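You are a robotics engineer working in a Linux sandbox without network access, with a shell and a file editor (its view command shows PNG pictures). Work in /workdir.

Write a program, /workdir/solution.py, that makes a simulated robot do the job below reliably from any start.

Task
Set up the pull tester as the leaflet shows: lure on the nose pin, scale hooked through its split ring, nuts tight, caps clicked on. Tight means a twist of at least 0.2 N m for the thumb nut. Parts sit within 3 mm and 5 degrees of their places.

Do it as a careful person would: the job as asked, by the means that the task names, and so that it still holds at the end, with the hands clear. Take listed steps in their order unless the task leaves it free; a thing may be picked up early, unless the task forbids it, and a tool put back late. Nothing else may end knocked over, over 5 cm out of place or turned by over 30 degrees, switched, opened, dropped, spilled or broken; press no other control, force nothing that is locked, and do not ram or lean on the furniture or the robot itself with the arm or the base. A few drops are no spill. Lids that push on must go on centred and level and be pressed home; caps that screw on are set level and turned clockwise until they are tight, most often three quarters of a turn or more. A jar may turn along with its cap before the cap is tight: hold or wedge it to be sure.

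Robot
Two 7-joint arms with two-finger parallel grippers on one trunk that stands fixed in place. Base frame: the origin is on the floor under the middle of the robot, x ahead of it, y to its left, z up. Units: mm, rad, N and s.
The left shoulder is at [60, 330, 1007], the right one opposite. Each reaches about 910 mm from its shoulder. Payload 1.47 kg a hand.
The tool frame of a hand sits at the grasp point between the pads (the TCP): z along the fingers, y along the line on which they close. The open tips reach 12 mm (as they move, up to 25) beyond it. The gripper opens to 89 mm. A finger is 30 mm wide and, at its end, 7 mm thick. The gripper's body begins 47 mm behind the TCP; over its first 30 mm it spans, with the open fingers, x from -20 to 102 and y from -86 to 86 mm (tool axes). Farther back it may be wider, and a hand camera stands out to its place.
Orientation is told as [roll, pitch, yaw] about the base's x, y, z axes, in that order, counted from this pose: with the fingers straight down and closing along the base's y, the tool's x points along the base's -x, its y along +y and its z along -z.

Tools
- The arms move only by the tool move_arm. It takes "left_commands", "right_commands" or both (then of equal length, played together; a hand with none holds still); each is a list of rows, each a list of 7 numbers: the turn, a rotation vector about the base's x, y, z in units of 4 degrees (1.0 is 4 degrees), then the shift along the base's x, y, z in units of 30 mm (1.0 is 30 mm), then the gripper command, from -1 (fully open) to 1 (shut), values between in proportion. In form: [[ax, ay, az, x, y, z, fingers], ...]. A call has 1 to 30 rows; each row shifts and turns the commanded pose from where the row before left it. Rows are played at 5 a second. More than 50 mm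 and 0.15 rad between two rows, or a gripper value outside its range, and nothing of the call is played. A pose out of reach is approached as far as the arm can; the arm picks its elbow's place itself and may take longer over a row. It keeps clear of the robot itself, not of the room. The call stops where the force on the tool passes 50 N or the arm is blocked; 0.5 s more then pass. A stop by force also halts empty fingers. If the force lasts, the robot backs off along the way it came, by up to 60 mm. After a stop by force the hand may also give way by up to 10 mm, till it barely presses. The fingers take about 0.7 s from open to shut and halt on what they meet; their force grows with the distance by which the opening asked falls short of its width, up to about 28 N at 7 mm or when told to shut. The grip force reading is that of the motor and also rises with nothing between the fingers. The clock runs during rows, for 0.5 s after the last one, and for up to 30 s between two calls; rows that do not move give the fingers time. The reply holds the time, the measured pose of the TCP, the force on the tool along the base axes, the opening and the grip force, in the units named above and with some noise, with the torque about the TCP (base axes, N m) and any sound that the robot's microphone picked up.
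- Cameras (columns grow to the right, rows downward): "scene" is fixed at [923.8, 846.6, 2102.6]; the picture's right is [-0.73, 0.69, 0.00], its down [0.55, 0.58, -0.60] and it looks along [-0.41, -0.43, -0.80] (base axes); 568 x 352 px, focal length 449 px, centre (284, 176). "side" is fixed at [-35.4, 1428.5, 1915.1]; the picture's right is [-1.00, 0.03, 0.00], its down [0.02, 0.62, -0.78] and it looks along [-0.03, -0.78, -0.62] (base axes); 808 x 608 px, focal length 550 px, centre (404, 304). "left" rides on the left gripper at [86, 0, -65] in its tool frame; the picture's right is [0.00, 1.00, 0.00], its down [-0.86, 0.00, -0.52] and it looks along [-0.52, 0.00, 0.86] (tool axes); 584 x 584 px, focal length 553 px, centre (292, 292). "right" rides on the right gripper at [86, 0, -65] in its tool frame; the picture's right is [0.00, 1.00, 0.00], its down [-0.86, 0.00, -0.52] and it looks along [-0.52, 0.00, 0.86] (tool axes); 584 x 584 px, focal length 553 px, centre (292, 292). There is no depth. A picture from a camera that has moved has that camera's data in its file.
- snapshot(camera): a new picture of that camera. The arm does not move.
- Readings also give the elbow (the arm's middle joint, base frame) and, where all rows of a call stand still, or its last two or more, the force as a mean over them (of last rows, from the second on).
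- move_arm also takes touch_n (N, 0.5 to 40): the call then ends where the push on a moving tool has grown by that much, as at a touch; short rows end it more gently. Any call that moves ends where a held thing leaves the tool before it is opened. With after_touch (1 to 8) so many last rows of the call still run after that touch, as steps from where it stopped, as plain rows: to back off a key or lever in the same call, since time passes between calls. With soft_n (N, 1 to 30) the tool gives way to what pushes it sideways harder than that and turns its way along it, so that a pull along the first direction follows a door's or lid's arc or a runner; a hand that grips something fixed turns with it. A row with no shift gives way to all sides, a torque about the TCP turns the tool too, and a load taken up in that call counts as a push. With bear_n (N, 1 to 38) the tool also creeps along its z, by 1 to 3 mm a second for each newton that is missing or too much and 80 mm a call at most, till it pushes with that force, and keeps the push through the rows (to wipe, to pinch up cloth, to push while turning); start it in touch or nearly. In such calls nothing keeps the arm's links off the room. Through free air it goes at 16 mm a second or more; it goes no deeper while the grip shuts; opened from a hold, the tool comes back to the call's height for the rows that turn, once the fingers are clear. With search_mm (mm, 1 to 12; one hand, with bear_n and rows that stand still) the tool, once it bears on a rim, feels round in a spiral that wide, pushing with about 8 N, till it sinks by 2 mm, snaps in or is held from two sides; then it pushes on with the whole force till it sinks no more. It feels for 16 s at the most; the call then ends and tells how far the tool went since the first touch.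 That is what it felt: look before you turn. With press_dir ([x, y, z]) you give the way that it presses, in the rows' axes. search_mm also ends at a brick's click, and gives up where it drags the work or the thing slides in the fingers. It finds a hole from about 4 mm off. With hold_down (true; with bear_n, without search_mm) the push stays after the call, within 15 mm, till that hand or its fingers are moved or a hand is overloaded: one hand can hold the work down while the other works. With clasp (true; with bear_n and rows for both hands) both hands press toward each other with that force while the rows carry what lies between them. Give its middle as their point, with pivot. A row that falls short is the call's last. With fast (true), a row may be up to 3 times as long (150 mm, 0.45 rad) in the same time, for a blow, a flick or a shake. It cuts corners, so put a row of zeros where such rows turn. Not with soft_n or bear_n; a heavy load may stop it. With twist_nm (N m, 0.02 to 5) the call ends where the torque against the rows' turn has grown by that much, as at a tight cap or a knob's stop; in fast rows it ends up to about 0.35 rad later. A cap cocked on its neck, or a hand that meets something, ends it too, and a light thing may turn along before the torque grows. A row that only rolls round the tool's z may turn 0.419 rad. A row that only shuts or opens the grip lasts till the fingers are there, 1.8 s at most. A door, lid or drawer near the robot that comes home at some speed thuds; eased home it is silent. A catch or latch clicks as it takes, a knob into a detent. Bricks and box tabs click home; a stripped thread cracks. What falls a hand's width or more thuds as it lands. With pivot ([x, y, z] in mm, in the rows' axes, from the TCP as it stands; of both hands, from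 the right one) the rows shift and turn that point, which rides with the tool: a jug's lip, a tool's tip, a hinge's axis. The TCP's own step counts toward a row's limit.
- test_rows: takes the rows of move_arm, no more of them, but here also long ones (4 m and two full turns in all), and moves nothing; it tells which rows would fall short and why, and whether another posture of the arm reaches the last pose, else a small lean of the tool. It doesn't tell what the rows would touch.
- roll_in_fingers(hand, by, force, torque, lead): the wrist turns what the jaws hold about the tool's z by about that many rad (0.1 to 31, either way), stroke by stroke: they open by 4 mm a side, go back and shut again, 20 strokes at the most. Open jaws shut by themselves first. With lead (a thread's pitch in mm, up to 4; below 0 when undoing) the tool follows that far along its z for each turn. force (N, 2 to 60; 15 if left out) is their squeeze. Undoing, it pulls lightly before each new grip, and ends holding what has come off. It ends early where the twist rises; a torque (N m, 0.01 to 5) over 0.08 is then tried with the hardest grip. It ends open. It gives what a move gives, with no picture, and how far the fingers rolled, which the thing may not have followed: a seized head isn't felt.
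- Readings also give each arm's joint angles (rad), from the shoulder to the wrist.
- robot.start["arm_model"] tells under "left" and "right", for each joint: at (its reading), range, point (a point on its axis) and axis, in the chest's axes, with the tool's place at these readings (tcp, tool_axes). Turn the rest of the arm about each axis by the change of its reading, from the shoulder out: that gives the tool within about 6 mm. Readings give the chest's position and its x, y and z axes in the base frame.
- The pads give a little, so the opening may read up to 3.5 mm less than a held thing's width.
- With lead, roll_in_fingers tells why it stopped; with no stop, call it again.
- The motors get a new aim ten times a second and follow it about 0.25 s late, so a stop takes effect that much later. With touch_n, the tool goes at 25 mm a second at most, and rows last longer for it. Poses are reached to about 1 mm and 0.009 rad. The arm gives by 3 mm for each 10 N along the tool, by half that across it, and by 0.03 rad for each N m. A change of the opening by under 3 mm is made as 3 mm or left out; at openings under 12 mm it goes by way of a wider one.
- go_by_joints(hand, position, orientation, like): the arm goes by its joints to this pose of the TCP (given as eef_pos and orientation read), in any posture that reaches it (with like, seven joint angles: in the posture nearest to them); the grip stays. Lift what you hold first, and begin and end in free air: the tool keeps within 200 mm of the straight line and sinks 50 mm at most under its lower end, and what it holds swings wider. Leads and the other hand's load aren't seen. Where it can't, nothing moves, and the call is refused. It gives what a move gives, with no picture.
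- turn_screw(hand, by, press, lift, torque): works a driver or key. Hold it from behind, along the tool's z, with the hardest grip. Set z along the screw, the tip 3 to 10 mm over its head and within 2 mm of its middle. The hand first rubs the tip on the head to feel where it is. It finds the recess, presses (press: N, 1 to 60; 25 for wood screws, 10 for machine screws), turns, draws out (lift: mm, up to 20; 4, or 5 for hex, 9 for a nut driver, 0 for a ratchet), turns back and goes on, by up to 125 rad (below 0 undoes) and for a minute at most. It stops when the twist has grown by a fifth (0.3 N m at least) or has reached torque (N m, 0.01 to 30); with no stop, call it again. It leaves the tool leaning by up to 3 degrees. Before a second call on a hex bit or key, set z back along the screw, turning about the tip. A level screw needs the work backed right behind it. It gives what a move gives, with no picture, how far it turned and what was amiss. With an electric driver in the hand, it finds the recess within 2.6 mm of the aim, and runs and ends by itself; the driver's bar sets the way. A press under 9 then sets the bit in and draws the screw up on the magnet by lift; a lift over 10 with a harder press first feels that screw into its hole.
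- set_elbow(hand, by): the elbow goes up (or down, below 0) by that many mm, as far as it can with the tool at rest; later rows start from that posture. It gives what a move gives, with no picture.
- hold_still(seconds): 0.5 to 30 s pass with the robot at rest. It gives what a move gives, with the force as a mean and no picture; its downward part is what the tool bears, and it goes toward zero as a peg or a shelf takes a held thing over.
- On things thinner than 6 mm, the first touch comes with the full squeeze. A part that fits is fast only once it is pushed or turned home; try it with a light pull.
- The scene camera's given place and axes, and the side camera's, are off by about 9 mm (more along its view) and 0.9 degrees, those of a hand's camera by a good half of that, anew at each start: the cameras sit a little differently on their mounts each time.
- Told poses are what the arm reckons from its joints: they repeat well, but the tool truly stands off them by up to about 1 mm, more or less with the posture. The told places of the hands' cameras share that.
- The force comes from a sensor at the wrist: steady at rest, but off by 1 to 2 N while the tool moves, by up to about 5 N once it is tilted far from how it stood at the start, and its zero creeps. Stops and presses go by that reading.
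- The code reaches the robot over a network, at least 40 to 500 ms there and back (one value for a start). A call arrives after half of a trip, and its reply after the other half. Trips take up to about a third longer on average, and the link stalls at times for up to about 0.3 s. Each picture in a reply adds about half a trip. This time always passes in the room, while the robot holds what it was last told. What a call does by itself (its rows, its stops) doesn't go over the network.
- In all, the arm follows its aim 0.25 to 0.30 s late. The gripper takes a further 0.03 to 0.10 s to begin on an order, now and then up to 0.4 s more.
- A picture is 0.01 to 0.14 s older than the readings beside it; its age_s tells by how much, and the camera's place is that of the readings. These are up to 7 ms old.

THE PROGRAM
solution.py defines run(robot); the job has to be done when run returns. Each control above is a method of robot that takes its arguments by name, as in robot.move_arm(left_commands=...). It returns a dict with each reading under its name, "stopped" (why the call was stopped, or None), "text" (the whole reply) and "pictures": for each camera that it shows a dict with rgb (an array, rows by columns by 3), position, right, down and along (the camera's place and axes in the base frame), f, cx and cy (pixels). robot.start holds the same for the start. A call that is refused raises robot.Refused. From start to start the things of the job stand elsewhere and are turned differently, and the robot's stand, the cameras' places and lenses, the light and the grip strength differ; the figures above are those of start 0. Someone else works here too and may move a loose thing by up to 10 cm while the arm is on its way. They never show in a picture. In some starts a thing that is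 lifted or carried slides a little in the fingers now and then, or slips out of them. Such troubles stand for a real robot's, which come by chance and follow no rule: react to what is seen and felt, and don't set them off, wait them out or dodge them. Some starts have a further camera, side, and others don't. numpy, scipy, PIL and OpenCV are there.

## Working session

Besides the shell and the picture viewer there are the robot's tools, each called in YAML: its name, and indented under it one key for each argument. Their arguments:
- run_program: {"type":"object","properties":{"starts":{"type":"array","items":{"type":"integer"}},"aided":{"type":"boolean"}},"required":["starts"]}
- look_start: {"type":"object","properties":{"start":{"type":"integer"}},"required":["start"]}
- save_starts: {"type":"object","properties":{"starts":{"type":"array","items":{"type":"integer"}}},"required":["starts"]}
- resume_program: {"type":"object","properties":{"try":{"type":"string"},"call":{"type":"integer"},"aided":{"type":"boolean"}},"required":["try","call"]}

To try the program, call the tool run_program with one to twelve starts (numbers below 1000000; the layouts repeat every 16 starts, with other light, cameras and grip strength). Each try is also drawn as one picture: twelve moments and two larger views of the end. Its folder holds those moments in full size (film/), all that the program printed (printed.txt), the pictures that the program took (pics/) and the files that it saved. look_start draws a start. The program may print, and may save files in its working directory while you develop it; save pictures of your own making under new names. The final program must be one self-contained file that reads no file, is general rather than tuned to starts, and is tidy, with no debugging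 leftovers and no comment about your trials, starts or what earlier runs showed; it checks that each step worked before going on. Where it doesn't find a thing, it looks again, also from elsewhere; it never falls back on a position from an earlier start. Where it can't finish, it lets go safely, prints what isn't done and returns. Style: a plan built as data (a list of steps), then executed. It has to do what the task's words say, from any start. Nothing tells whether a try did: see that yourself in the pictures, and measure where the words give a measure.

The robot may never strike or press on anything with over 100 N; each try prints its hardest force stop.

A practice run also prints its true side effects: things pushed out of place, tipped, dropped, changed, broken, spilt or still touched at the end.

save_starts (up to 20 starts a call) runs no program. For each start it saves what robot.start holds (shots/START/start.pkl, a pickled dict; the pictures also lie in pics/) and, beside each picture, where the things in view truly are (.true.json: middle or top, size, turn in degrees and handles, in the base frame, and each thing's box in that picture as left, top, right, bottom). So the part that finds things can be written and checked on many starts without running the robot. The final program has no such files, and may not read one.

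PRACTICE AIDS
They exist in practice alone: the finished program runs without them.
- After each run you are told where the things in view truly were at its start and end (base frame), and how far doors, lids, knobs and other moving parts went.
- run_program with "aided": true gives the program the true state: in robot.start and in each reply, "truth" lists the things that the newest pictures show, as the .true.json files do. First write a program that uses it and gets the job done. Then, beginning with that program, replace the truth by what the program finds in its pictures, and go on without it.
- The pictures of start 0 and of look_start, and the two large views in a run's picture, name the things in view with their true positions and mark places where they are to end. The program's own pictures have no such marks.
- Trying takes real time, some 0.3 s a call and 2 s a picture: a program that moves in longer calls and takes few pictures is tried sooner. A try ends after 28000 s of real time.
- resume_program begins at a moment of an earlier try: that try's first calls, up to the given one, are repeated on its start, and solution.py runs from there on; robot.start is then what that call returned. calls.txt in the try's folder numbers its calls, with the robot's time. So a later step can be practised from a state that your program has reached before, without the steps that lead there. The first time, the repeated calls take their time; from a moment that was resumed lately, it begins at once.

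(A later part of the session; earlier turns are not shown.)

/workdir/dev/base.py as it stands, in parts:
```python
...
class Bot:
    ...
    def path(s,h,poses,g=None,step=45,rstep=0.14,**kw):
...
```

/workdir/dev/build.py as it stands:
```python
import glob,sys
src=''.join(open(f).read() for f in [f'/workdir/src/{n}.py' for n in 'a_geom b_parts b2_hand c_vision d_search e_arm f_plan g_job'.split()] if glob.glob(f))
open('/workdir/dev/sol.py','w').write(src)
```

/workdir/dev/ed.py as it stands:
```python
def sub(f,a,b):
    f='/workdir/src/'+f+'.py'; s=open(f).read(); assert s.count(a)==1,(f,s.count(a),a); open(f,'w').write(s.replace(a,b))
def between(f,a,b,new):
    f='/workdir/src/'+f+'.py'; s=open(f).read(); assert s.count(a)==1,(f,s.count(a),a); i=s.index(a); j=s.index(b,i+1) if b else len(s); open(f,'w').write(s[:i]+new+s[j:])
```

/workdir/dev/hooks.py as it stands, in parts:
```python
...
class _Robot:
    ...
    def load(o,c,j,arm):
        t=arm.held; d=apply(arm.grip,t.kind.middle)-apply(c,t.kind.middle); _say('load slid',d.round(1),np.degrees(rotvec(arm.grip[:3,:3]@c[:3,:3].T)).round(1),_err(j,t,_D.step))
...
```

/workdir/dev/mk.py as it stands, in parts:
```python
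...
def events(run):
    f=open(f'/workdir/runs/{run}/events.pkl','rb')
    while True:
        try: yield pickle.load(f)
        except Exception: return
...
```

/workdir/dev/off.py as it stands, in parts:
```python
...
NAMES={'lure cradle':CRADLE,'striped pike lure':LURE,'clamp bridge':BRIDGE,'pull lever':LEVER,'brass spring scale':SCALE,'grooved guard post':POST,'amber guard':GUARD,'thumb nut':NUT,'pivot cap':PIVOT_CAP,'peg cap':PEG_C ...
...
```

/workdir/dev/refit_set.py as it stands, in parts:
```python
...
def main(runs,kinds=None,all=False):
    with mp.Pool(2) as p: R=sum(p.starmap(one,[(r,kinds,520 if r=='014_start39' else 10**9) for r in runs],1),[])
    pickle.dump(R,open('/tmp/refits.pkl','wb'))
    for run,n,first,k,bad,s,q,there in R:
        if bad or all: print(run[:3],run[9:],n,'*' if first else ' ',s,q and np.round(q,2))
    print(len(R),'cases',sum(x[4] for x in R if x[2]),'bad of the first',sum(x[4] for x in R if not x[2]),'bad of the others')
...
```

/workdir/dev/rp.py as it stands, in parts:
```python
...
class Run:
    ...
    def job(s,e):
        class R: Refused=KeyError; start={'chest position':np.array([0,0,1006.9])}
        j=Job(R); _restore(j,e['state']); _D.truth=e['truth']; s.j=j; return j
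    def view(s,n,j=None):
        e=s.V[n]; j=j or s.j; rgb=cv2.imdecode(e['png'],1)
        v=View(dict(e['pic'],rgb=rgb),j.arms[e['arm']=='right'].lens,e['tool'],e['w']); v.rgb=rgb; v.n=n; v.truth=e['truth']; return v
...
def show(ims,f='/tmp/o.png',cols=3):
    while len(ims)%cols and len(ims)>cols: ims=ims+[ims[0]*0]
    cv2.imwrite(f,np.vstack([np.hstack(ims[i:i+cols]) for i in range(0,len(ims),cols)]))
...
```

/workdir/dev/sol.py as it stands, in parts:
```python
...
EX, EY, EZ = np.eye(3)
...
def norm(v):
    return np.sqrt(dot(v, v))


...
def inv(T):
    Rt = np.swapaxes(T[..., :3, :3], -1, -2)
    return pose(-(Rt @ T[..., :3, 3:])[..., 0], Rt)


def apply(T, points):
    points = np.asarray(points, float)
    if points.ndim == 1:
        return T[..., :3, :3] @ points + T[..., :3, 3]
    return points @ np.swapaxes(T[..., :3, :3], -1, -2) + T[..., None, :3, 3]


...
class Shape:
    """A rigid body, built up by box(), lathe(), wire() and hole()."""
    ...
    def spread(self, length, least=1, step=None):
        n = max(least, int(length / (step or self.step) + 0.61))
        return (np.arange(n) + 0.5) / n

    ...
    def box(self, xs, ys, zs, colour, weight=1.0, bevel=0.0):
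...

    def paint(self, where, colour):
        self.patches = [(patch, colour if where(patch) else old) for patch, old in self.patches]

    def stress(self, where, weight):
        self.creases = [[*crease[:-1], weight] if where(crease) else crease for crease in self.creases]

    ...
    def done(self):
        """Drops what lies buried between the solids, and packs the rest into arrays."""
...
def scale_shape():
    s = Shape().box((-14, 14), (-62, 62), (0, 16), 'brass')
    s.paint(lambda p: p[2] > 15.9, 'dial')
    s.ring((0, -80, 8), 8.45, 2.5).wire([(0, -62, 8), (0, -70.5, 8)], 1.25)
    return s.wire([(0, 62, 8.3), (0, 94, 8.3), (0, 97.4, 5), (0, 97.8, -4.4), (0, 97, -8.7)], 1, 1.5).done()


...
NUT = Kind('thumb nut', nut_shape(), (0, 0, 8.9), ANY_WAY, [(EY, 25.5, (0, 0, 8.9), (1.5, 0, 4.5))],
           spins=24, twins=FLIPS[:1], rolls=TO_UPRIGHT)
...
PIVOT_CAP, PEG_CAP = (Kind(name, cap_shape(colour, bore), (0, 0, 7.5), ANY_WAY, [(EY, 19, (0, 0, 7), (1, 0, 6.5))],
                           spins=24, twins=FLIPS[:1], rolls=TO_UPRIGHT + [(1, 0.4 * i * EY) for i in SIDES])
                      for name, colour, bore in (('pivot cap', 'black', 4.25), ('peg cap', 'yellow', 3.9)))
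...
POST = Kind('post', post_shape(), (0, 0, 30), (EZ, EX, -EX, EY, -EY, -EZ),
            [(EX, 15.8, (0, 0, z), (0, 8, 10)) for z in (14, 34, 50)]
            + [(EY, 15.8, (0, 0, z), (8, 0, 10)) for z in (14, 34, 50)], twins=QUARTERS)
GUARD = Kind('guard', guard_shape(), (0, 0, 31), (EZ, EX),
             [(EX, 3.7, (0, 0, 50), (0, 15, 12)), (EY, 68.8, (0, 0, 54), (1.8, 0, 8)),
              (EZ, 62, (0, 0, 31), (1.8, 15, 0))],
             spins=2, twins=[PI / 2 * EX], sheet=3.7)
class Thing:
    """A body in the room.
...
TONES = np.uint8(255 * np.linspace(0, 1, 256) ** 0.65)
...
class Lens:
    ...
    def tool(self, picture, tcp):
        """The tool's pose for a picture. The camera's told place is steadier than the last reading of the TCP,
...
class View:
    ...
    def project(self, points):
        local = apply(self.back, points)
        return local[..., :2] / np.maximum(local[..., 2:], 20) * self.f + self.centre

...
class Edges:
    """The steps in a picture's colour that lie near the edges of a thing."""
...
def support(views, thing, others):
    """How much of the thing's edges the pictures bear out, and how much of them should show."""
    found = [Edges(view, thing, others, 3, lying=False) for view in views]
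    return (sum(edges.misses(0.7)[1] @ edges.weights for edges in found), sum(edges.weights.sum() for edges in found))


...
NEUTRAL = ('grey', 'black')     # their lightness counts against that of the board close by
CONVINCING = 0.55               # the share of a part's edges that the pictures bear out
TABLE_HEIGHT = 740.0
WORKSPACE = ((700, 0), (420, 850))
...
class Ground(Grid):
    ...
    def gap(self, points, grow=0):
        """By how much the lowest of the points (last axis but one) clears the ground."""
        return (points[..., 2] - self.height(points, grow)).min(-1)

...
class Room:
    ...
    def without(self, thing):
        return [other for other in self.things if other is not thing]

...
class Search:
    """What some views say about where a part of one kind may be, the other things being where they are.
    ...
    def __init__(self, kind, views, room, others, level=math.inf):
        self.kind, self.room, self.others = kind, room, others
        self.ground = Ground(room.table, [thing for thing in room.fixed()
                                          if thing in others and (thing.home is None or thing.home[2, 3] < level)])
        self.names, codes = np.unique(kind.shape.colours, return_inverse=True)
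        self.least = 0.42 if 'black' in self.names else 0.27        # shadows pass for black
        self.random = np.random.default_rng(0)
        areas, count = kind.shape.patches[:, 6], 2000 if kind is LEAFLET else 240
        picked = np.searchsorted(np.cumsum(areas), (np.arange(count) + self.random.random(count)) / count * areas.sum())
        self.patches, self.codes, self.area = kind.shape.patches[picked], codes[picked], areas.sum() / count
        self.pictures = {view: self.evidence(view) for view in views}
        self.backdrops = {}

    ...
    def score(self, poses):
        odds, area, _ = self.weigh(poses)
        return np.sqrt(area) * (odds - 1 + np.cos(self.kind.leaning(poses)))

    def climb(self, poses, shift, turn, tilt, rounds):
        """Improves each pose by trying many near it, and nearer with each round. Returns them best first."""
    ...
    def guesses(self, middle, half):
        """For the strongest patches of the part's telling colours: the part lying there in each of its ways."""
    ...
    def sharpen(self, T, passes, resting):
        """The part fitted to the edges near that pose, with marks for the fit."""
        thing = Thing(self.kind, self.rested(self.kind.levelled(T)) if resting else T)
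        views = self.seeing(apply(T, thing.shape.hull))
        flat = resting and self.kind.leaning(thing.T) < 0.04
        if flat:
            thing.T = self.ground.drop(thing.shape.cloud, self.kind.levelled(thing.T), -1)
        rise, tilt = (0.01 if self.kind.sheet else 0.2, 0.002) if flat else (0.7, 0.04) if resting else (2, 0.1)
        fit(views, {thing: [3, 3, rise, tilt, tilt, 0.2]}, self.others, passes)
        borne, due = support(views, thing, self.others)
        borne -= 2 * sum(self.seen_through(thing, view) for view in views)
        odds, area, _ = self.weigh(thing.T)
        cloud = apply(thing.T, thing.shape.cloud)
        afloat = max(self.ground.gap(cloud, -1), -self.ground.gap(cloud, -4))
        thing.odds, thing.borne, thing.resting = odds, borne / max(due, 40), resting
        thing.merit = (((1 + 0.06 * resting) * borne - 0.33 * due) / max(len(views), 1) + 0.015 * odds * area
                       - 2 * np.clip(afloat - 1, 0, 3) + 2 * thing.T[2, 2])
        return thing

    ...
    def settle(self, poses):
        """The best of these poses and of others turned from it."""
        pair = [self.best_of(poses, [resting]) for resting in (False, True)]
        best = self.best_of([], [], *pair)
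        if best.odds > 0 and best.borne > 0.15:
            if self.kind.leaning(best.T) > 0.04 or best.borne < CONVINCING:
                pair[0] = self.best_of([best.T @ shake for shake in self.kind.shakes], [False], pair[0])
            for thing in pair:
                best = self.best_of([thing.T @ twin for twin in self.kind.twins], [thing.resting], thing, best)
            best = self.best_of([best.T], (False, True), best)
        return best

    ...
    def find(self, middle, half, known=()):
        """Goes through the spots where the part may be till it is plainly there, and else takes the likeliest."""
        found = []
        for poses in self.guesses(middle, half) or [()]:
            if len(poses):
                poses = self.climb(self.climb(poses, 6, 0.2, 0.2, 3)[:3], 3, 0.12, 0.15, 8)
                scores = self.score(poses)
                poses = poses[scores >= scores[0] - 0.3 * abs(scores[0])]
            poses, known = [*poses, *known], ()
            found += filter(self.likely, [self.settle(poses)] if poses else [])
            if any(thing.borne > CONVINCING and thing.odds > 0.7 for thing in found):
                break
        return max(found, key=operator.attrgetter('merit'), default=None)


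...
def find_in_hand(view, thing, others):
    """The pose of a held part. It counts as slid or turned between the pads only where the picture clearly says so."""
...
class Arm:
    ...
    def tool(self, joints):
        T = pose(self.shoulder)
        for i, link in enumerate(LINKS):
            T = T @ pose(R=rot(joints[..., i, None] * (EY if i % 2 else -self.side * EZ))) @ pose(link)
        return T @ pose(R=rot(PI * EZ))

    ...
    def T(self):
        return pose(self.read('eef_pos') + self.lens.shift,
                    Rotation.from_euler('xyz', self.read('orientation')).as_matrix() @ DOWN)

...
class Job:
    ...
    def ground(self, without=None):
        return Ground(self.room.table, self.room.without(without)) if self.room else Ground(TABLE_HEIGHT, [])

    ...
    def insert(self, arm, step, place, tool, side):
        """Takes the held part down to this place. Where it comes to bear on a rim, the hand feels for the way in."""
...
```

View /tmp/o.png

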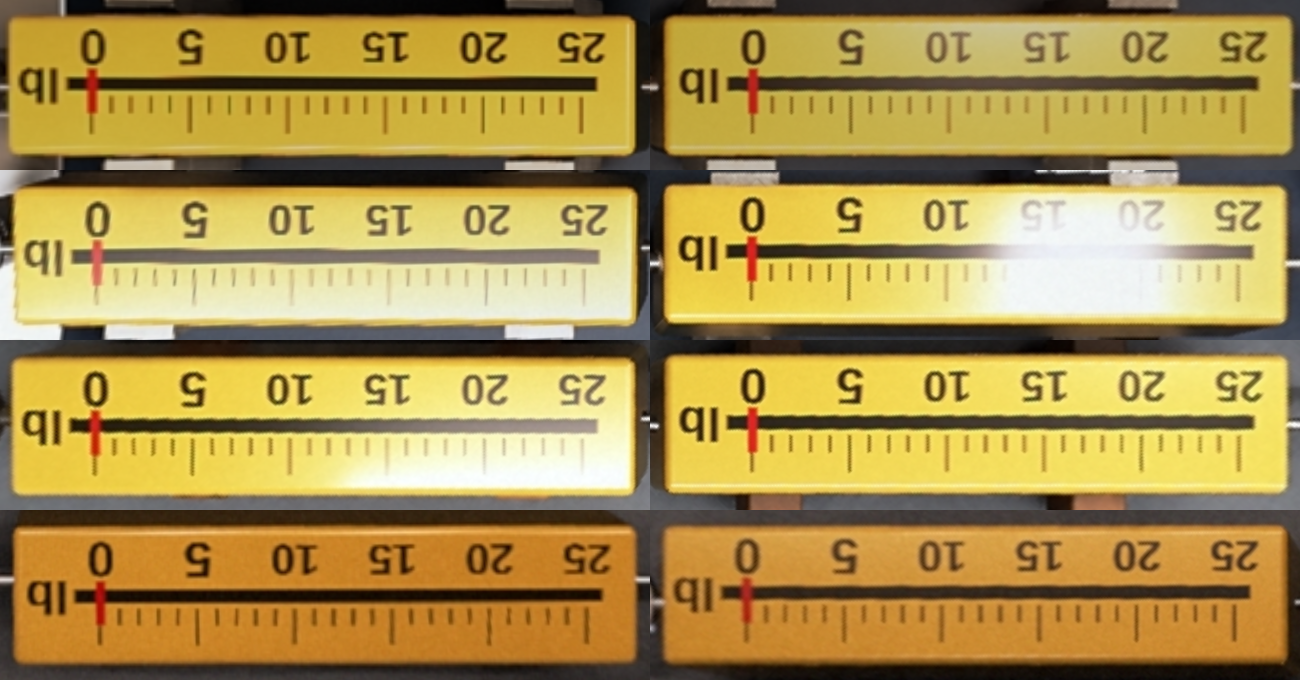

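```bash
cd /workdir/dev; cat refit_set.py; cat ga_set.py; python3 - <<'EOF'
from ed import *
sub('a_geom','''    def paint(self, where, colour):''','''    def line(self, x, ys, z, weight):
        """The edge of a stripe along y, printed on a level face."""
        for y in ys[0] + self.spread(ys[1] - ys[0]) * (ys[1] - ys[0]):
            self.creases.append([x, y, z, *EY, *EZ, *EZ, weight])
        return self

    def paint(self, where, colour):''')
sub('b_parts','''    s = Shape().box((-14, 14), (-62, 62), (0, 16), 'brass')
''','''    s = Shape().box((-14, 14), (-62, 62), (0, 16), 'brass').line(-1.5, (-44, 54), 16, 0.7).line(1.1, (-44, 54), 16, 0.7)
''')
EOF
cd ..; cp dev/sol.py /tmp/sol_old.py; python3 dev/build.py; cat dev/off.py
```

```text
from rp import *
import multiprocessing as mp
def load(r,run,e):
    j=r.job(e); f='/tmp/cal_%s.pkl'%run
    if os.path.exists(f) and run.startswith('013'):
        lens,table=pickle.load(open(f,'rb'))
        for a,l in zip(j.arms,lens): a.lens=l
        dz=table-j.room.table
        for t in j.room.things: t.T[2,3]+=dz
        j.room.table=table
    V=[r.view(n) for n in e['views']]
    D.truth=list({(t['name'],tuple(t['centre'])):t for v in V for t in v.truth}.values())
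    return j,V
def one(run,kinds=None,upto=10**9):
    r=Run(run,upto); out=[]; last=None
    for e in r.E:
        if e['what']!='refit': continue
        first=e['state']['n']!=last; last=e['state']['n']
        if kinds and e['state']['things'][e['thing']][0] not in kinds: continue
        j,V=load(r,run,e); t=j.room.things[e['thing']]; m,h=e['args']
        there=[x for x in D.truth if NAMES.get(x['name']) is t.kind and np.abs(x['centre']-m)[:2].max()<h[0]]
        ok=j.refit(t,V,m,h); s=cmp(t) if ok else 'LOST '+t.kind.name+' '+str(m.round())
        bad=('BAD' in s) or (not ok and there)
        out.append((run,last,first,t.kind.name,bool(bad),s,None,bool(there)))
    return out
def main(runs,kinds=None,all=False):
    with mp.Pool(2) as p: R=sum(p.starmap(one,[(r,kinds,520 if r=='014_start39' else 10**9) for r in runs],1),[])
    pickle.dump(R,open('/tmp/refits.pkl','wb'))
    for run,n,first,k,bad,s,q,there in R:
        if bad or all: print(run[:3],run[9:],n,'*' if first else ' ',s,q and np.round(q,2))
    print(len(R),'cases',sum(x[4] for x in R if x[2]),'bad of the first',sum(x[4] for x in R if not x[2]),'bad of the others')
R13=['013_start%d'%i for i in (8,14,5,12,0,11)]
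R14=['014_start%d'%i for i in (46,36,35,33,34,41,39,13)]
from refit_set import *
RUNS=[os.path.basename(p) for p in sorted(glob.glob('/workdir/runs/01[3-9]_*')+glob.glob('/workdir/runs/02*_*')) if os.path.exists(p+'/events.pkl')]
def one(run,first=True):
    r=Run(run,70 if first else 10**9); out=[]
    for e in r.E:
        if e['what']!='gather' or (e['args'] and first): continue
        j,V=load(r,run,e); c=len(j.room.things); t0=time.time(); j.gather(V,*e['args'])
        out.append('%s %d %.0fs missing %s'%(run,e['state']['n'],time.time()-t0,[k.name for k in j.missing()]))
        for t in j.room.things[c:]:
            s=cmp(t); h=t.shape.hull; c=apply(t.T,(h.max(0)+h.min(0))/2)
            d=min([norm(c-x['centre']) for x in D.truth if NAMES.get(x['name']) is t.kind],default=99)
            if d>8 or t.borne<.5: out.append('    %s %.1f/%.2f %s'%('PHANTOM' if d>8 else 'weak',t.odds,t.borne,s))
        if first: break
    return out
if __name__=='__main__':
    with mp.Pool(2) as p:
        for o in p.imap(one,sys.argv[1:] or RUNS): print('\n'.join(o),flush=True)
import os,sys; os.environ['OMP_NUM_THREADS']='1'; os.environ['OPENBLAS_NUM_THREADS']='1'
sys.path.insert(0,'/workdir/dev'); import build
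from sol import *
import pickle,time
from mont import mont
from base import rpy2R
np.set_printoptions(precision=2,suppress=True,linewidth=170); cv2.setNumThreads(1)
NAMES={'lure cradle':CRADLE,'striped pike lure':LURE,'clamp bridge':BRIDGE,'pull lever':LEVER,'brass spring scale':SCALE,'grooved guard post':POST,'amber guard':GUARD,'thumb nut':NUT,'pivot cap':PIVOT_CAP,'peg cap':PEG_CAP,'pull tester bed':BED,'tester board':BOARD,'pull tester leaflet':LEAFLET}
def bbc(k): h=k.shape.hull; return (h.max(0)+h.min(0))/2
def loadsv(f):
    L=[r for r in pickle.load(open(f,'rb')) if r['cam'] in('left','right')]
    lens={h:Lens() for h in('left','right')}; V=[]; tr={}
    for h in lens:
        B=[r['pic']['position']-apply(pose(r['read'][h+'_eef_pos'],rpy2R(r['read'][h+'_orientation'])),CAMERA[:3,3]) for r in L if r['cam']==h]
        lens[h].bias=np.median(B,0) if B else 0
    for r in L:
        h=r['cam']; v=View(r['pic'],lens[h],lens[h].bias,r['read'][h+'_gripper_width']); v.tag=r['tag']; v.side=h; v.rgb=r['pic']['rgb']; V.append(v)
        for t in r['truth'] or []: tr[t['name'],tuple(t['centre'])]=t
    return V,lens,list(tr.values())
def truething(t):
    k=NAMES[t['name']]; R=rot(np.radians(t['yaw']+90)*EZ); th=Thing(k,pose(t['centre']-R@bbc(k),R)); th.t=t; return th
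def draw(v,things,center=None,half=146,size=400,others=None,lying=True):
    im=TONES[v.rgb][...,::-1].copy(); zoom=size/2/half
    c=np.array([291.5,291.5]) if center is None else v.project(np.array(center,float))
    M=np.array([[zoom,0,zoom*(half-c[0])],[0,zoom,zoom*(half-c[1])]],float)
    out=cv2.warpAffine(im,M,(size,size),flags=cv2.INTER_CUBIC if zoom>1 else cv2.INTER_AREA)
    for th in things:
        e=Edges(v,th,others or things,3,lying)
        for uv,s in zip(e.pixels@M[:,:2].T+M[:,2],e.misses(.7)[1]): cv2.circle(out,tuple(int(x) for x in uv*16),10,(0,255,0) if s>.2 else (255,0,255),-1,cv2.LINE_AA,4)
    return out
```

```bash
cd /workdir/dev; python3 - <<'EOF'
from ed import *
sub('d_search','''        afloat = max(self.ground.gap(cloud, -1), -self.ground.gap(cloud, -4))
''','''        afloat, sunk = self.ground.gap(cloud, -1), -self.ground.gap(cloud, -4)
''')
sub('d_search','''                       - 2 * np.clip(afloat - 1, 0, 3) + 2 * thing.T[2, 2])
''','''                       - 2 * max(min(afloat, 4) - 1, sunk - 1, 0) + 2 * thing.T[2, 2])
''')
sub('d_search','''            if any(thing.borne > CONVINCING and thing.odds > 0.7 for thing in found):
''','''            if any(thing.borne > self.least + 0.28 and thing.odds > 0.7 for thing in found):
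''')
sub('d_search','''best.borne < CONVINCING:''','''best.borne < 0.55:''')
sub('d_search','''CONVINCING = 0.55               # the share of a part's edges that the pictures bear out
''','')
sub('d_search','''        self.least = 0.42 if 'black' in self.names else 0.27        # shadows pass for black
''','''        self.least = 0.42 if 'black' in self.names else 0.27        # of its edges must show; shadows pass for black
''')
EOF
cd ..; python3 dev/build.py; cat > /tmp/a.py <<'EOF'
import sys; sys.path.insert(0,'/workdir/dev')
from refit_set import *
runs=[os.path.basename(p) for p in sorted(glob.glob('/workdir/runs/016_*')+glob.glob('/workdir/runs/02*_*')) if os.path.exists(p+'/events.pkl')]
main(runs,sys.argv[1:])
EOF
cd dev; time timeout 570 python3 /tmp/a.py scale
```

```text
016 57 518 * scale at [ 651.5 -377.8  752.6] tilt 89.9 /90 err [-0.5 -1.8 -1.4] dyaw 0 BAD None
016 60 514 * scale at [ 821.1 -220.2  764.2] tilt 5.9 /6 err [ 0.1 -1.2  3.2] dyaw -0 BAD None
106 cases 2 bad of the first 0 bad of the others
real	2m40.927s
user	4m26.294s
sys	0m31.988s
```

```bash
cd /workdir/dev; (time timeout 1500 python3 ga_set.py $(cd ../runs; ls -d 021_* 020_*) ) > /tmp/ga.txt 2>&1 &
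cd /workdir; ./dev/x 300 <<'EOF'
r=Run('021_start99',1010)
ims=[]
for n in (809,903,998):
    e,j,V,th=r.load('hand',n); v=V[0]; others=j.room.without(th)
    T0=th.T.copy(); T1=find_in_hand(v,th,others)
    for T in (T0,T1):
        t=Thing(th.kind,T); print(n,np.round(support([v],t,others),1),apply(inv(v.tool),t.middle), cmp(t))
    im=TONES[v.rgb][:,:,::-1].copy()
    for T,c in ((T0,(0,255,0)),(T1,(255,0,255))):
        t=Thing(th.kind,T)
        for p in v.project(apply(T,Edges(v,t,others,3,False).points)): cv2.circle(im,(int(p[0]+.5),int(p[1]+.5)),1,c,-1)
    ims.append(im)
show(ims)
EOF
```

```text
809 [38.2 82.4] [ 9.9  -0.   35.33] guard at [720.3  14.9 861.7] tilt 0.2 /0 err [ 0.3 -0.1 -1.3] dyaw -0
809 [ 64.5 102.6] [15.1   0.28 30.8 ] guard at [720.5  21.6 863.1] tilt 0.5 /0 err [0.5 6.6 0.1] dyaw -0 BAD
903 [38.3 81.6] [10.13  0.   35.03] guard at [720.6  15.2 862.1] tilt 0.1 /0 err [ 0.6  0.2 -0.9] dyaw -0
903 [55.7 89. ] [16.23  0.08 30.34] guard at [720.6  22.9 863.1] tilt 1.0 /0 err [0.6 7.9 0.1] dyaw -1 BAD
998 [40.8 83. ] [ 9.87  0.   42.99] guard at [717.9  16.1 862.8] tilt 0.1 /0 err [ 0.9  1.1 -1.2] dyaw 1
998 [43.5 77. ] [ 9.69 -0.23 42.  ] guard at [717.6  16.4 863.8] tilt 0.4 /0 err [ 0.6  1.4 -0.2] dyaw -0
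```

View /tmp/o.png

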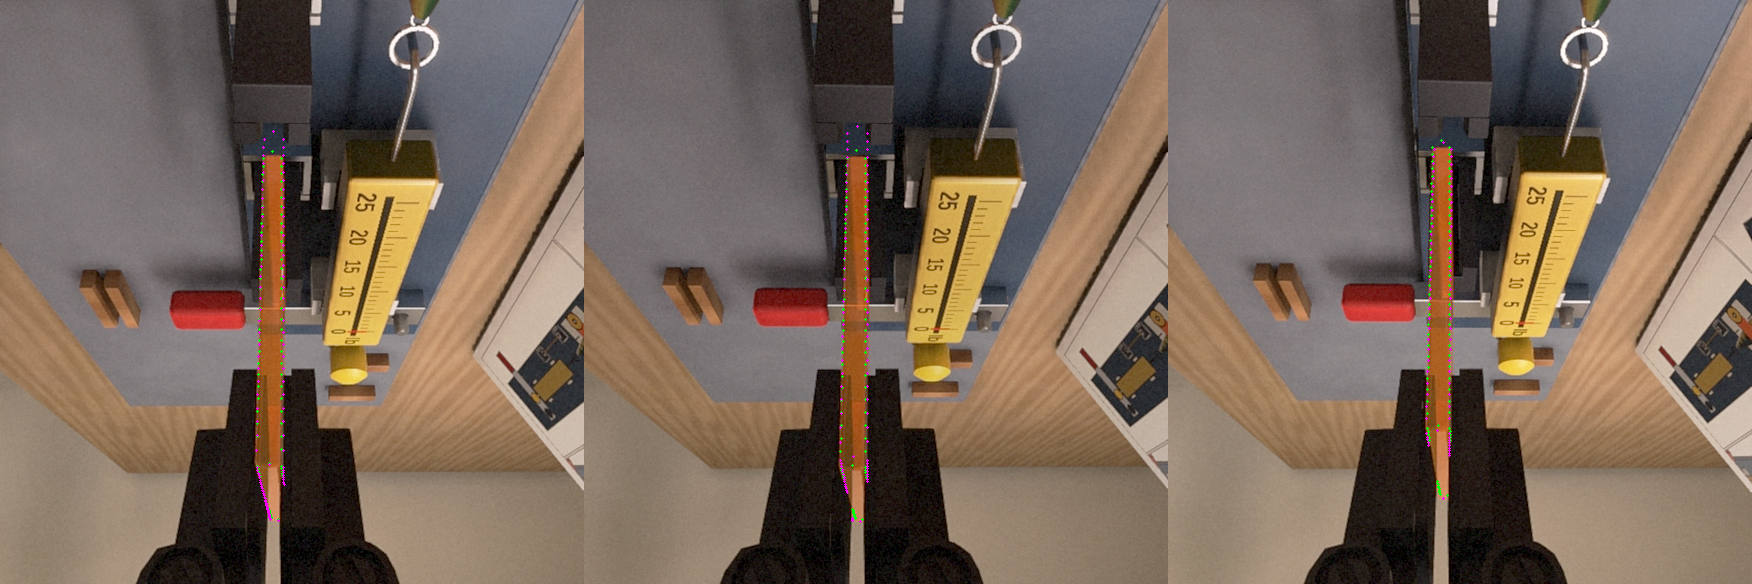

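```bash
cd /workdir; cat > /tmp/gh.py <<'EOF'
import sys; sys.path.insert(0,'/workdir/dev')
from rp import *
import sol
C=[]
f='/tmp/guard_hand.pkl'
if not os.path.exists(f):
    for p in sorted(glob.glob('/workdir/runs/01[4-9]_*')+glob.glob('/workdir/runs/02*_*')):
        run=os.path.basename(p)
        if not os.path.exists(p+'/events.pkl'): continue
        last=None
        for e in mk.events(run):
            if e['what']=='view': last=e
            elif e['what']=='hand' and e['step']=='guard' and 'tool' in last: C.append((run,e,last))
    pickle.dump(C,open(f,'wb'))
C=pickle.load(open(f,'rb'))
r=Run.__new__(Run)
def test(name,shape):
    GUARD.shape=shape; out=[]; sh=[]
    for run,e,w in C:
        r.V={w['n']:w}; j=r.job(e); v=r.view(w['n']); th=j.room.things[e['thing']]
        tr=[t for t in w['truth'] if NAMES.get(t['name']) is GUARD]
        if not tr: continue
        T=find_in_hand(v,th,j.room.without(th)); t=Thing(GUARD,T)
        R=v.tool[:3,:3]
        out.append(np.r_[(th.middle-tr[0]['centre'])@R,(t.middle-tr[0]['centre'])@R,w['w']]); b,d=support([v],t,j.room.without(th)); sh.append(b/max(d,1))
    out=np.array(out); thin=out[:,6]<10
    e1=norm(out[:,3:6]); print(name,'n',thin.sum(),'share %.2f'%np.mean(np.array(sh)[thin]),'err rms',np.sqrt((out[thin,3:6]**2).mean(0)),'n>2.5:',(e1[thin]>2.5).sum(),'| wide',np.sqrt((out[~thin,3:6]**2).mean(0)),flush=True)
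    return out
def mkshape(h,w):
    s=Shape().box((-h,h),(-34.4,34.4),(0,62),'amber'); s.stress(lambda c:abs(c[3])>.9,w); return s.done()
if __name__=='__main__':
    for h,w in ((1.85,1),(2,1),(2.1,1),(2,6),(2,15)):
        o=test((h,w),mkshape(h,w))
    print(o[(norm(o[:,:3])>2.5)|(norm(o[:,3:6])>2.5)])
EOF
cd dev; time timeout 550 python3 /tmp/gh.py; cat /tmp/ga.txt
```

```text
(1.85, 1) n 123 share 0.66 err rms [2.66 0.59 5.71] n>2.5: 52 | wide [0.46 0.39 1.4 ]
(2, 1) n 123 share 0.68 err rms [2.22 0.61 5.55] n>2.5: 49 | wide [0.61 0.39 1.53]
(2.1, 1) n 123 share 0.68 err rms [1.81 0.59 5.44] n>2.5: 38 | wide [0.74 0.38 1.65]
(2, 6) n 123 share 0.67 err rms [2.22 0.61 5.45] n>2.5: 41 | wide [0.61 0.39 1.54]
(2, 15) n 123 share 0.66 err rms [2.04 0.59 5.43] n>2.5: 29 | wide [0.61 0.39 1.54]
[[  1.55  -0.1   -4.51  -0.    -0.29  -4.3    4.  ]
 [  1.55  -0.18  -3.67   0.87  -0.06   0.99   4.  ]
 [  1.58  -0.67  -3.87  -1.    -0.78   1.93   4.  ]
 [  1.66  -0.2   -3.69   0.53  -0.2    0.95   4.  ]
 [  1.89  -0.19  -3.58  -0.44  -0.27  -0.95   4.  ]
 [  2.29  -0.47  -3.82  -0.17  -0.49   1.47   4.  ]
 [  2.32  -0.77  -3.23   0.86  -0.66  -2.93   4.  ]
 [  1.97  -0.26  -3.97   0.53  -0.26  -3.82   4.  ]
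 [  2.84  -0.59  -3.7    0.75  -0.61   1.55   4.  ]
 [  1.52  -0.22  -3.28   0.38  -0.09  -2.91   3.9 ]
 [  2.09   0.26  -3.79  -0.78   0.07  -1.9    3.9 ]
 [  2.09  -0.06  -3.43  -0.17  -0.12  -1.29   3.9 ]
 [  2.59  -0.09  -2.74   0.93  -0.28   1.33   3.9 ]
 [  2.41   0.04  -2.74  -0.06  -0.19   1.9    3.9 ]
 [  2.88  -0.21  -3.2    0.13  -0.43  -0.58   3.9 ]
 [  3.27   0.43  -2.35   0.11   0.18  -0.2    3.9 ]
 [  3.67  -0.07  -6.24   0.57   0.02  -0.43   3.9 ]
 [  0.63  -0.18  -4.54   0.19  -0.28   0.27   4.  ]
 [  1.23  -0.6   -3.91   0.95  -0.66   1.38   4.  ]
 [  1.17  -0.72  -4.33   1.61  -0.73   1.2    4.  ]
 [  1.57  -0.65  -3.8    1.29  -0.8   -3.36   4.  ]
 [  0.82  -0.4   -4.5    0.31  -0.41   0.63   4.  ]
 [  0.65  -0.89  -9.29   0.88  -0.9   -1.49   4.  ]
 [ -1.89  -0.55  -2.7   -0.65  -0.56   1.31   4.  ]
 [ -1.22   0.29  -2.71  -0.82   0.21  -2.99   4.  ]
 [ -0.93  -0.17  -2.54  -0.97  -0.05  -2.4    4.  ]
 [ -0.16   1.65  -2.07  -0.44   1.72  -1.83   4.  ]
 [  0.57   0.7  -19.74   0.45   0.94 -19.66   4.  ]
 [  0.9    0.82 -19.77   0.88   0.93 -19.75   4.  ]
 [  0.58   0.4  -19.99   0.5    0.23 -19.94   4.  ]
 [  0.14   1.25 -19.82   0.14   1.17 -19.93   4.  ]
 [  0.56   1.27 -20.03   3.98   0.65 -21.28   4.  ]
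 [  0.71   1.18 -19.76   0.61   1.27 -19.9    4.  ]
 [  0.83   0.61 -20.12   0.58   0.65 -20.13   4.  ]
 [  0.89   1.32 -19.84   0.71   1.4  -19.89   4.  ]
 [ -3.49   0.12  -2.43   0.25   0.31   0.59  68.9 ]
 [ -0.37  -0.29  -6.37   1.39   0.42  -3.56   3.9 ]
 [  2.23   0.72  -4.28   1.83   0.81  -3.75   3.9 ]
 [ -0.72   0.42  -5.31   2.01   0.48  -5.69   3.9 ]
 [  0.93   0.74  -6.13   1.62   0.7   -1.34   3.9 ]
 [  5.86   0.39  -4.39   5.82   0.6   -4.14   4.1 ]
 [  5.78   0.47  -4.31   5.36   0.7   -4.09   4.1 ]
 [  6.21   1.04  -3.87   5.76   1.17  -3.47   4.1 ]
 [  6.7    0.39  -4.97   6.5    0.5   -4.75   4.1 ]
 [  6.66   0.55  -4.51   6.04   0.73  -4.12   4.1 ]
 [  7.34   1.24  -4.4    6.86   1.36  -3.84   4.1 ]
 [  7.81   0.65  -3.92   2.16   0.36  -0.48   4.1 ]
 [  7.34   0.46  -5.03   6.95   0.35  -4.49   4.1 ]
 [  6.83   0.36  -4.52   0.35   0.17  -0.19   4.1 ]
 [  7.71   0.87  -4.29   6.78   0.71  -3.64   4.1 ]
 [  7.86   0.06  -4.92   7.21  -0.02  -4.62   4.1 ]
 [  8.1    0.94  -5.46   8.22   0.84  -5.26   4.1 ]]
020_start80 54 157s missing []
020_start84 54 81s missing []
020_start85 54 58s missing []
020_start88 54 39s missing []
020_start89 54 75s missing []
020_start90 54 51s missing []
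020_start91 54 99s missing []
    PHANTOM 0.3/0.61 lure at [487.5  44.8 780.8] tilt 42.3 /0 err [-6.5 16.8 31.8] dyaw -84 BAD
020_start93 54 139s missing []
    PHANTOM 0.4/0.49 lure at [479.1  44.3 752.2] tilt 64.6 /6 err [-16.9   1.3   0.2] dyaw -174 BAD
real	6m27.362s
user	3m38.401s
sys	0m29.996s
```

```bash
cd /workdir; cat > /tmp/ah.py <<'EOF'
import sys; sys.path.insert(0,'/workdir/dev')
from rp import *
import sol
f='/tmp/all_hand.pkl'
if not os.path.exists(f):
    with open(f,'wb') as o:
      for p in sorted(glob.glob('/workdir/runs/01[4-9]_*')+glob.glob('/workdir/runs/02*_*')):
        run=os.path.basename(p)
        if not os.path.exists(p+'/events.pkl'): continue
        last=None; first=True
        for e in mk.events(run):
            if e['what']=='view': last=e
            elif e['what']=='confirm': first=True
            elif e['what']=='hand' and 'tool' in last:
                if first: pickle.dump((run,e,last),o)
                first=False
def cases():
    o=open(f,'rb')
    while True:
        try: yield pickle.load(o)
        except EOFError: return
r=Run.__new__(Run)
def get(run,e,w):
    r.V={w['n']:w}; j=r.job(e); v=r.view(w['n']); th=j.room.things[e['thing']]
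    h=th.shape.hull; c=(h.max(0)+h.min(0))/2
    tr=[t for t in w['truth'] if NAMES.get(t['name']) is th.kind]
    t=min(tr,key=lambda t:norm(t['centre']-th.middle),default=None)
    return j,v,th,c,t
if __name__=='__main__':
    n=0
    for run,e,w in cases():
        j,v,th,c,t=get(run,e,w); n+=1
        if t is None: continue
        d=t['centre']-apply(th.T,c)
        if norm(d)>3.5: print(run,w['n'],th.kind.name,'w',w['w'],'slid(world)',d.round(1),'tilt %.0f/%s'%(np.degrees(np.arccos(np.clip(th.T[2,2],-1,1))),t['tilt']))
    print(n)
EOF
cd dev; time timeout 550 python3 /tmp/ah.py; cat /tmp/ga.txt
```

```text
014_start13 144 post w 16.1 slid(world) [ -0.8  -0.3 -19.8] tilt 0/1
014_start13 407 guard w 4.0 slid(world) [ 0.1 -1.6 -4.5] tilt 0/4
014_start33 134 bridge w 22.1 slid(world) [ 1.2  0.5 -3.4] tilt 0/2
014_start35 503 pivot cap w 16.0 slid(world) [-249.8   32.6  -54.3] tilt 0/0
014_start35 567 pivot cap w 16.0 slid(world) [-249.6   31.9  -53.9] tilt 0/0
014_start35 613 pivot cap w 16.0 slid(world) [-250.2   31.2  -54.3] tilt 0/0
014_start35 666 pivot cap w 16.0 slid(world) [  6.1 -15.3 -23.4] tilt 26/0
014_start39 977 lever w 19.9 slid(world) [3.4 0.7 4.3] tilt 0/16
014_start39 1202 lever w 19.9 slid(world) [-9.   0.5 -0.2] tilt 0/1
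015_start22 422 lever w 19.9 slid(world) [-3.6  0.6  0.7] tilt 0/0
015_start22 640 guard w 3.9 slid(world) [ 0.2 -1.5 -3.3] tilt 0/5
015_start31 585 scale w 28.1 slid(world) [ 0.1 -1.2 -4.2] tilt 0/1
016_start60 530 scale w 28.0 slid(world) [-0.9 -1.2 -4.1] tilt 0/1
018_start70 456 lever w 20.4 slid(world) [-0.9 -2.  -4.8] tilt 0/13
020_start88 689 guard w 4.0 slid(world) [ -0.7  -0.7 -19.7] tilt 0/0
020_start90 775 guard w 68.9 slid(world) [-0.4  0.1 -4.2] tilt 0/1
020_start91 894 lever w 19.9 slid(world) [-0.6  0.4 -4.6] tilt 0/4
021_start105 767 guard w 3.9 slid(world) [ 0.3  0.3 -6.4] tilt 0/0
021_start108 511 scale w 27.9 slid(world) [-1.1 -0.8 -5.3] tilt 0/0
021_start108 757 guard w 3.9 slid(world) [-0.4 -0.3 -5.4] tilt 0/1
620
020_start80 54 157s missing []
020_start84 54 81s missing []
020_start85 54 58s missing []
020_start88 54 39s missing []
020_start89 54 75s missing []
020_start90 54 51s missing []
020_start91 54 99s missing []
    PHANTOM 0.3/0.61 lure at [487.5  44.8 780.8] tilt 42.3 /0 err [-6.5 16.8 31.8] dyaw -84 BAD
020_start93 54 139s missing []
    PHANTOM 0.4/0.49 lure at [479.1  44.3 752.2] tilt 64.6 /6 err [-16.9   1.3   0.2] dyaw -174 BAD
real	1m16.622s
user	0m19.005s
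sys	0m30.568s
```

```bash
cd /workdir; ps aux --sort=-rss | head -5 | cut -c1-150; free -m; cat /tmp/ga.txt | tail -12
```

```text
USER       PID %CPU %MEM    VSZ   RSS TTY      STAT START   TIME COMMAND
               total        used        free      shared  buff/cache   available
Mem:            3984         736         704          13        2783        3247
Swap:              0           0           0
020_start80 54 157s missing []
020_start84 54 81s missing []
020_start85 54 58s missing []
020_start88 54 39s missing []
020_start89 54 75s missing []
020_start90 54 51s missing []
020_start91 54 99s missing []
    PHANTOM 0.3/0.61 lure at [487.5  44.8 780.8] tilt 42.3 /0 err [-6.5 16.8 31.8] dyaw -84 BAD
020_start93 54 139s missing []
    PHANTOM 0.4/0.49 lure at [479.1  44.3 752.2] tilt 64.6 /6 err [-16.9   1.3   0.2] dyaw -174 BAD
```

```bash
pkill -f ga_set; cd /workdir; cat > /tmp/gb.py <<'EOF'
import sys; sys.path.insert(0,'/workdir/dev')
from refit_set import *
def one(run):
    r=Run(run,70); e=[e for e in r.E if e['what']=='gather'][0]; after=[e for e in r.E if e['what']=='step'][0]
    V0=e['views']; j=r.job(after); V=[r.view(n) for n in V0]; D.truth=list({(t['name'],tuple(t['centre'])):t for v in V for t in v.truth}.values())
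    out=[run]
    for kind in (POST,PIVOT_CAP):
        others=[t for t in j.room.things if t.kind is not kind and (kind is PIVOT_CAP or t.kind not in (NUT,PEG_CAP,PIVOT_CAP))]
        s=Search(kind,V,j.room,others); line=[]
        for poses in s.guesses(*WORKSPACE)[:6]:
            s0=s.score(poses).max(); t0=time.time()
            poses=s.climb(s.climb(poses,6,.2,.2,3)[:3],3,.12,.15,8); s1=s.score(poses)[0]
            c=apply(poses[0],kind.middle); d=min([norm((c-x['centre'])[:2]) for x in D.truth if NAMES.get(x['name']) is kind],default=99)
            line.append('%s%.0f>%.0f'%('*'*int(d<12),s0,s1))
        out.append(kind.name+' '+' '.join(line))
    return ' | '.join(out)
if __name__=='__main__':
    runs=[os.path.basename(p) for p in sorted(glob.glob('/workdir/runs/016_*')+glob.glob('/workdir/runs/02*_*')) if os.path.exists(p+'/events.pkl')]
    with mp.Pool(2) as p:
        for o in p.imap(one,runs): print(o,flush=True)
EOF
cd dev; time timeout 550 python3 /tmp/gb.py
```

```text
016_start49 | post *38>48 *36>42 35>45 23>27 20>28 5>18 | pivot cap 29>31 18>19 18>21 16>22 15>23 13>18
016_start50 | post *42>45 *36>44 29>35 26>37 25>27 13>17 | pivot cap *30>35 28>30 23>25 21>27 16>17 11>13
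016_start51 | post *45>47 *44>48 37>45 32>44 27>33 23>31 | pivot cap 30>31 22>26 21>25 17>19 15>19 15>21
016_start52 | post *48>52 *36>46 25>30 24>27 21>23 19>27 | pivot cap *36>37 21>22 20>23 15>18 14>20 -9>-6
016_start57 | post *45>54 *38>47 26>43 18>20 9>17 3>21 | pivot cap *16>30 13>19 12>16 11>31 6>11 4>13
016_start59 | post *48>53 *37>43 23>32 20>22 13>19 9>23 | pivot cap *35>37 15>19 14>19 13>16 12>17 7>10
016_start60 | post *60>73 *39>43 27>30 24>25 23>32 21>37 | pivot cap *36>37 26>27 25>27 21>25 20>22 18>21
016_start62 | post *48>53 *42>50 15>20 7>16 6>23 5>29 | pivot cap 17>21 16>18 15>18 12>14 8>13 *7>32
020_start80 | post *44>50 *38>46 29>37 24>32 17>26 13>17 | pivot cap *27>33 26>27 21>25 20>24 13>17 8>16
020_start84 | post *45>49 *35>50 16>18 16>24 15>31 7>14 | pivot cap *34>36 22>23 20>24 14>19 12>15 -8>3
020_start85 | post *45>49 34>37 23>30 20>38 12>25 11>15 | pivot cap 21>23 19>22 *18>26 17>18 12>19 11>15
020_start88 | post *44>51 *37>43 18>36 18>34 7>26 5>15 | pivot cap *24>26 18>20 14>19 12>20 11>19 7>16
020_start89 | post *43>56 *39>53 19>21 14>23 7>30 6>21 | pivot cap *17>33 16>18 15>17 14>18 12>16 8>10
020_start90 | post *50>54 *40>48 40>43 26>31 23>26 14>21 | pivot cap *37>38 28>30 19>23 17>19 16>18 10>11
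020_start91 | post *45>49 41>45 *33>48 17>31 12>24 10>20 | pivot cap *37>38 22>24 15>20 13>21 10>15 9>12
020_start93 | post *45>52 *45>48 32>41 9>25 9>21 8>15 | pivot cap *27>34 19>21 17>18 14>21 13>16 8>12
021_start100 | post *40>45 *39>42 30>31 17>18 11>19 4>10 | pivot cap *35>36 23>23 15>16 12>19 9>11 -2>6
021_start102 | post *42>45 *40>46 31>32 11>14 10>14 8>12 | pivot cap *36>36 24>25 15>17 15>18 11>14 3>11
021_start105 | post 41>55 37>38 37>54 18>21 12>17 6>20 | pivot cap 25>27 *24>28 19>21 16>18 15>17 7>15
021_start107 | post *41>48 *41>44 25>28 17>21 14>18 14>22 | pivot cap *33>37 22>23 18>19 17>19 17>19 0>1
021_start108 | post *64>69 *44>50 21>26 20>30 19>27 17>28 | pivot cap *37>38 19>22 18>20 17>23 16>20 16>21
021_start94 | post *42>48 *41>42 29>31 18>30 15>20 15>18 | pivot cap *25>28 25>25 20>21 17>19 16>19 14>16
021_start97 | post *43>46 *35>46 33>40 16>27 10>11 10>22 | pivot cap 30>31 21>23 20>21 19>21 *17>26 16>19
021_start99 | post *45>49 45>48 *35>44 26>28 22>32 21>45 | pivot cap 33>33 24>26 *22>29 21>23 20>24 15>18
real	1m8.232s
user	2m4.971s
sys	0m3.900s
```

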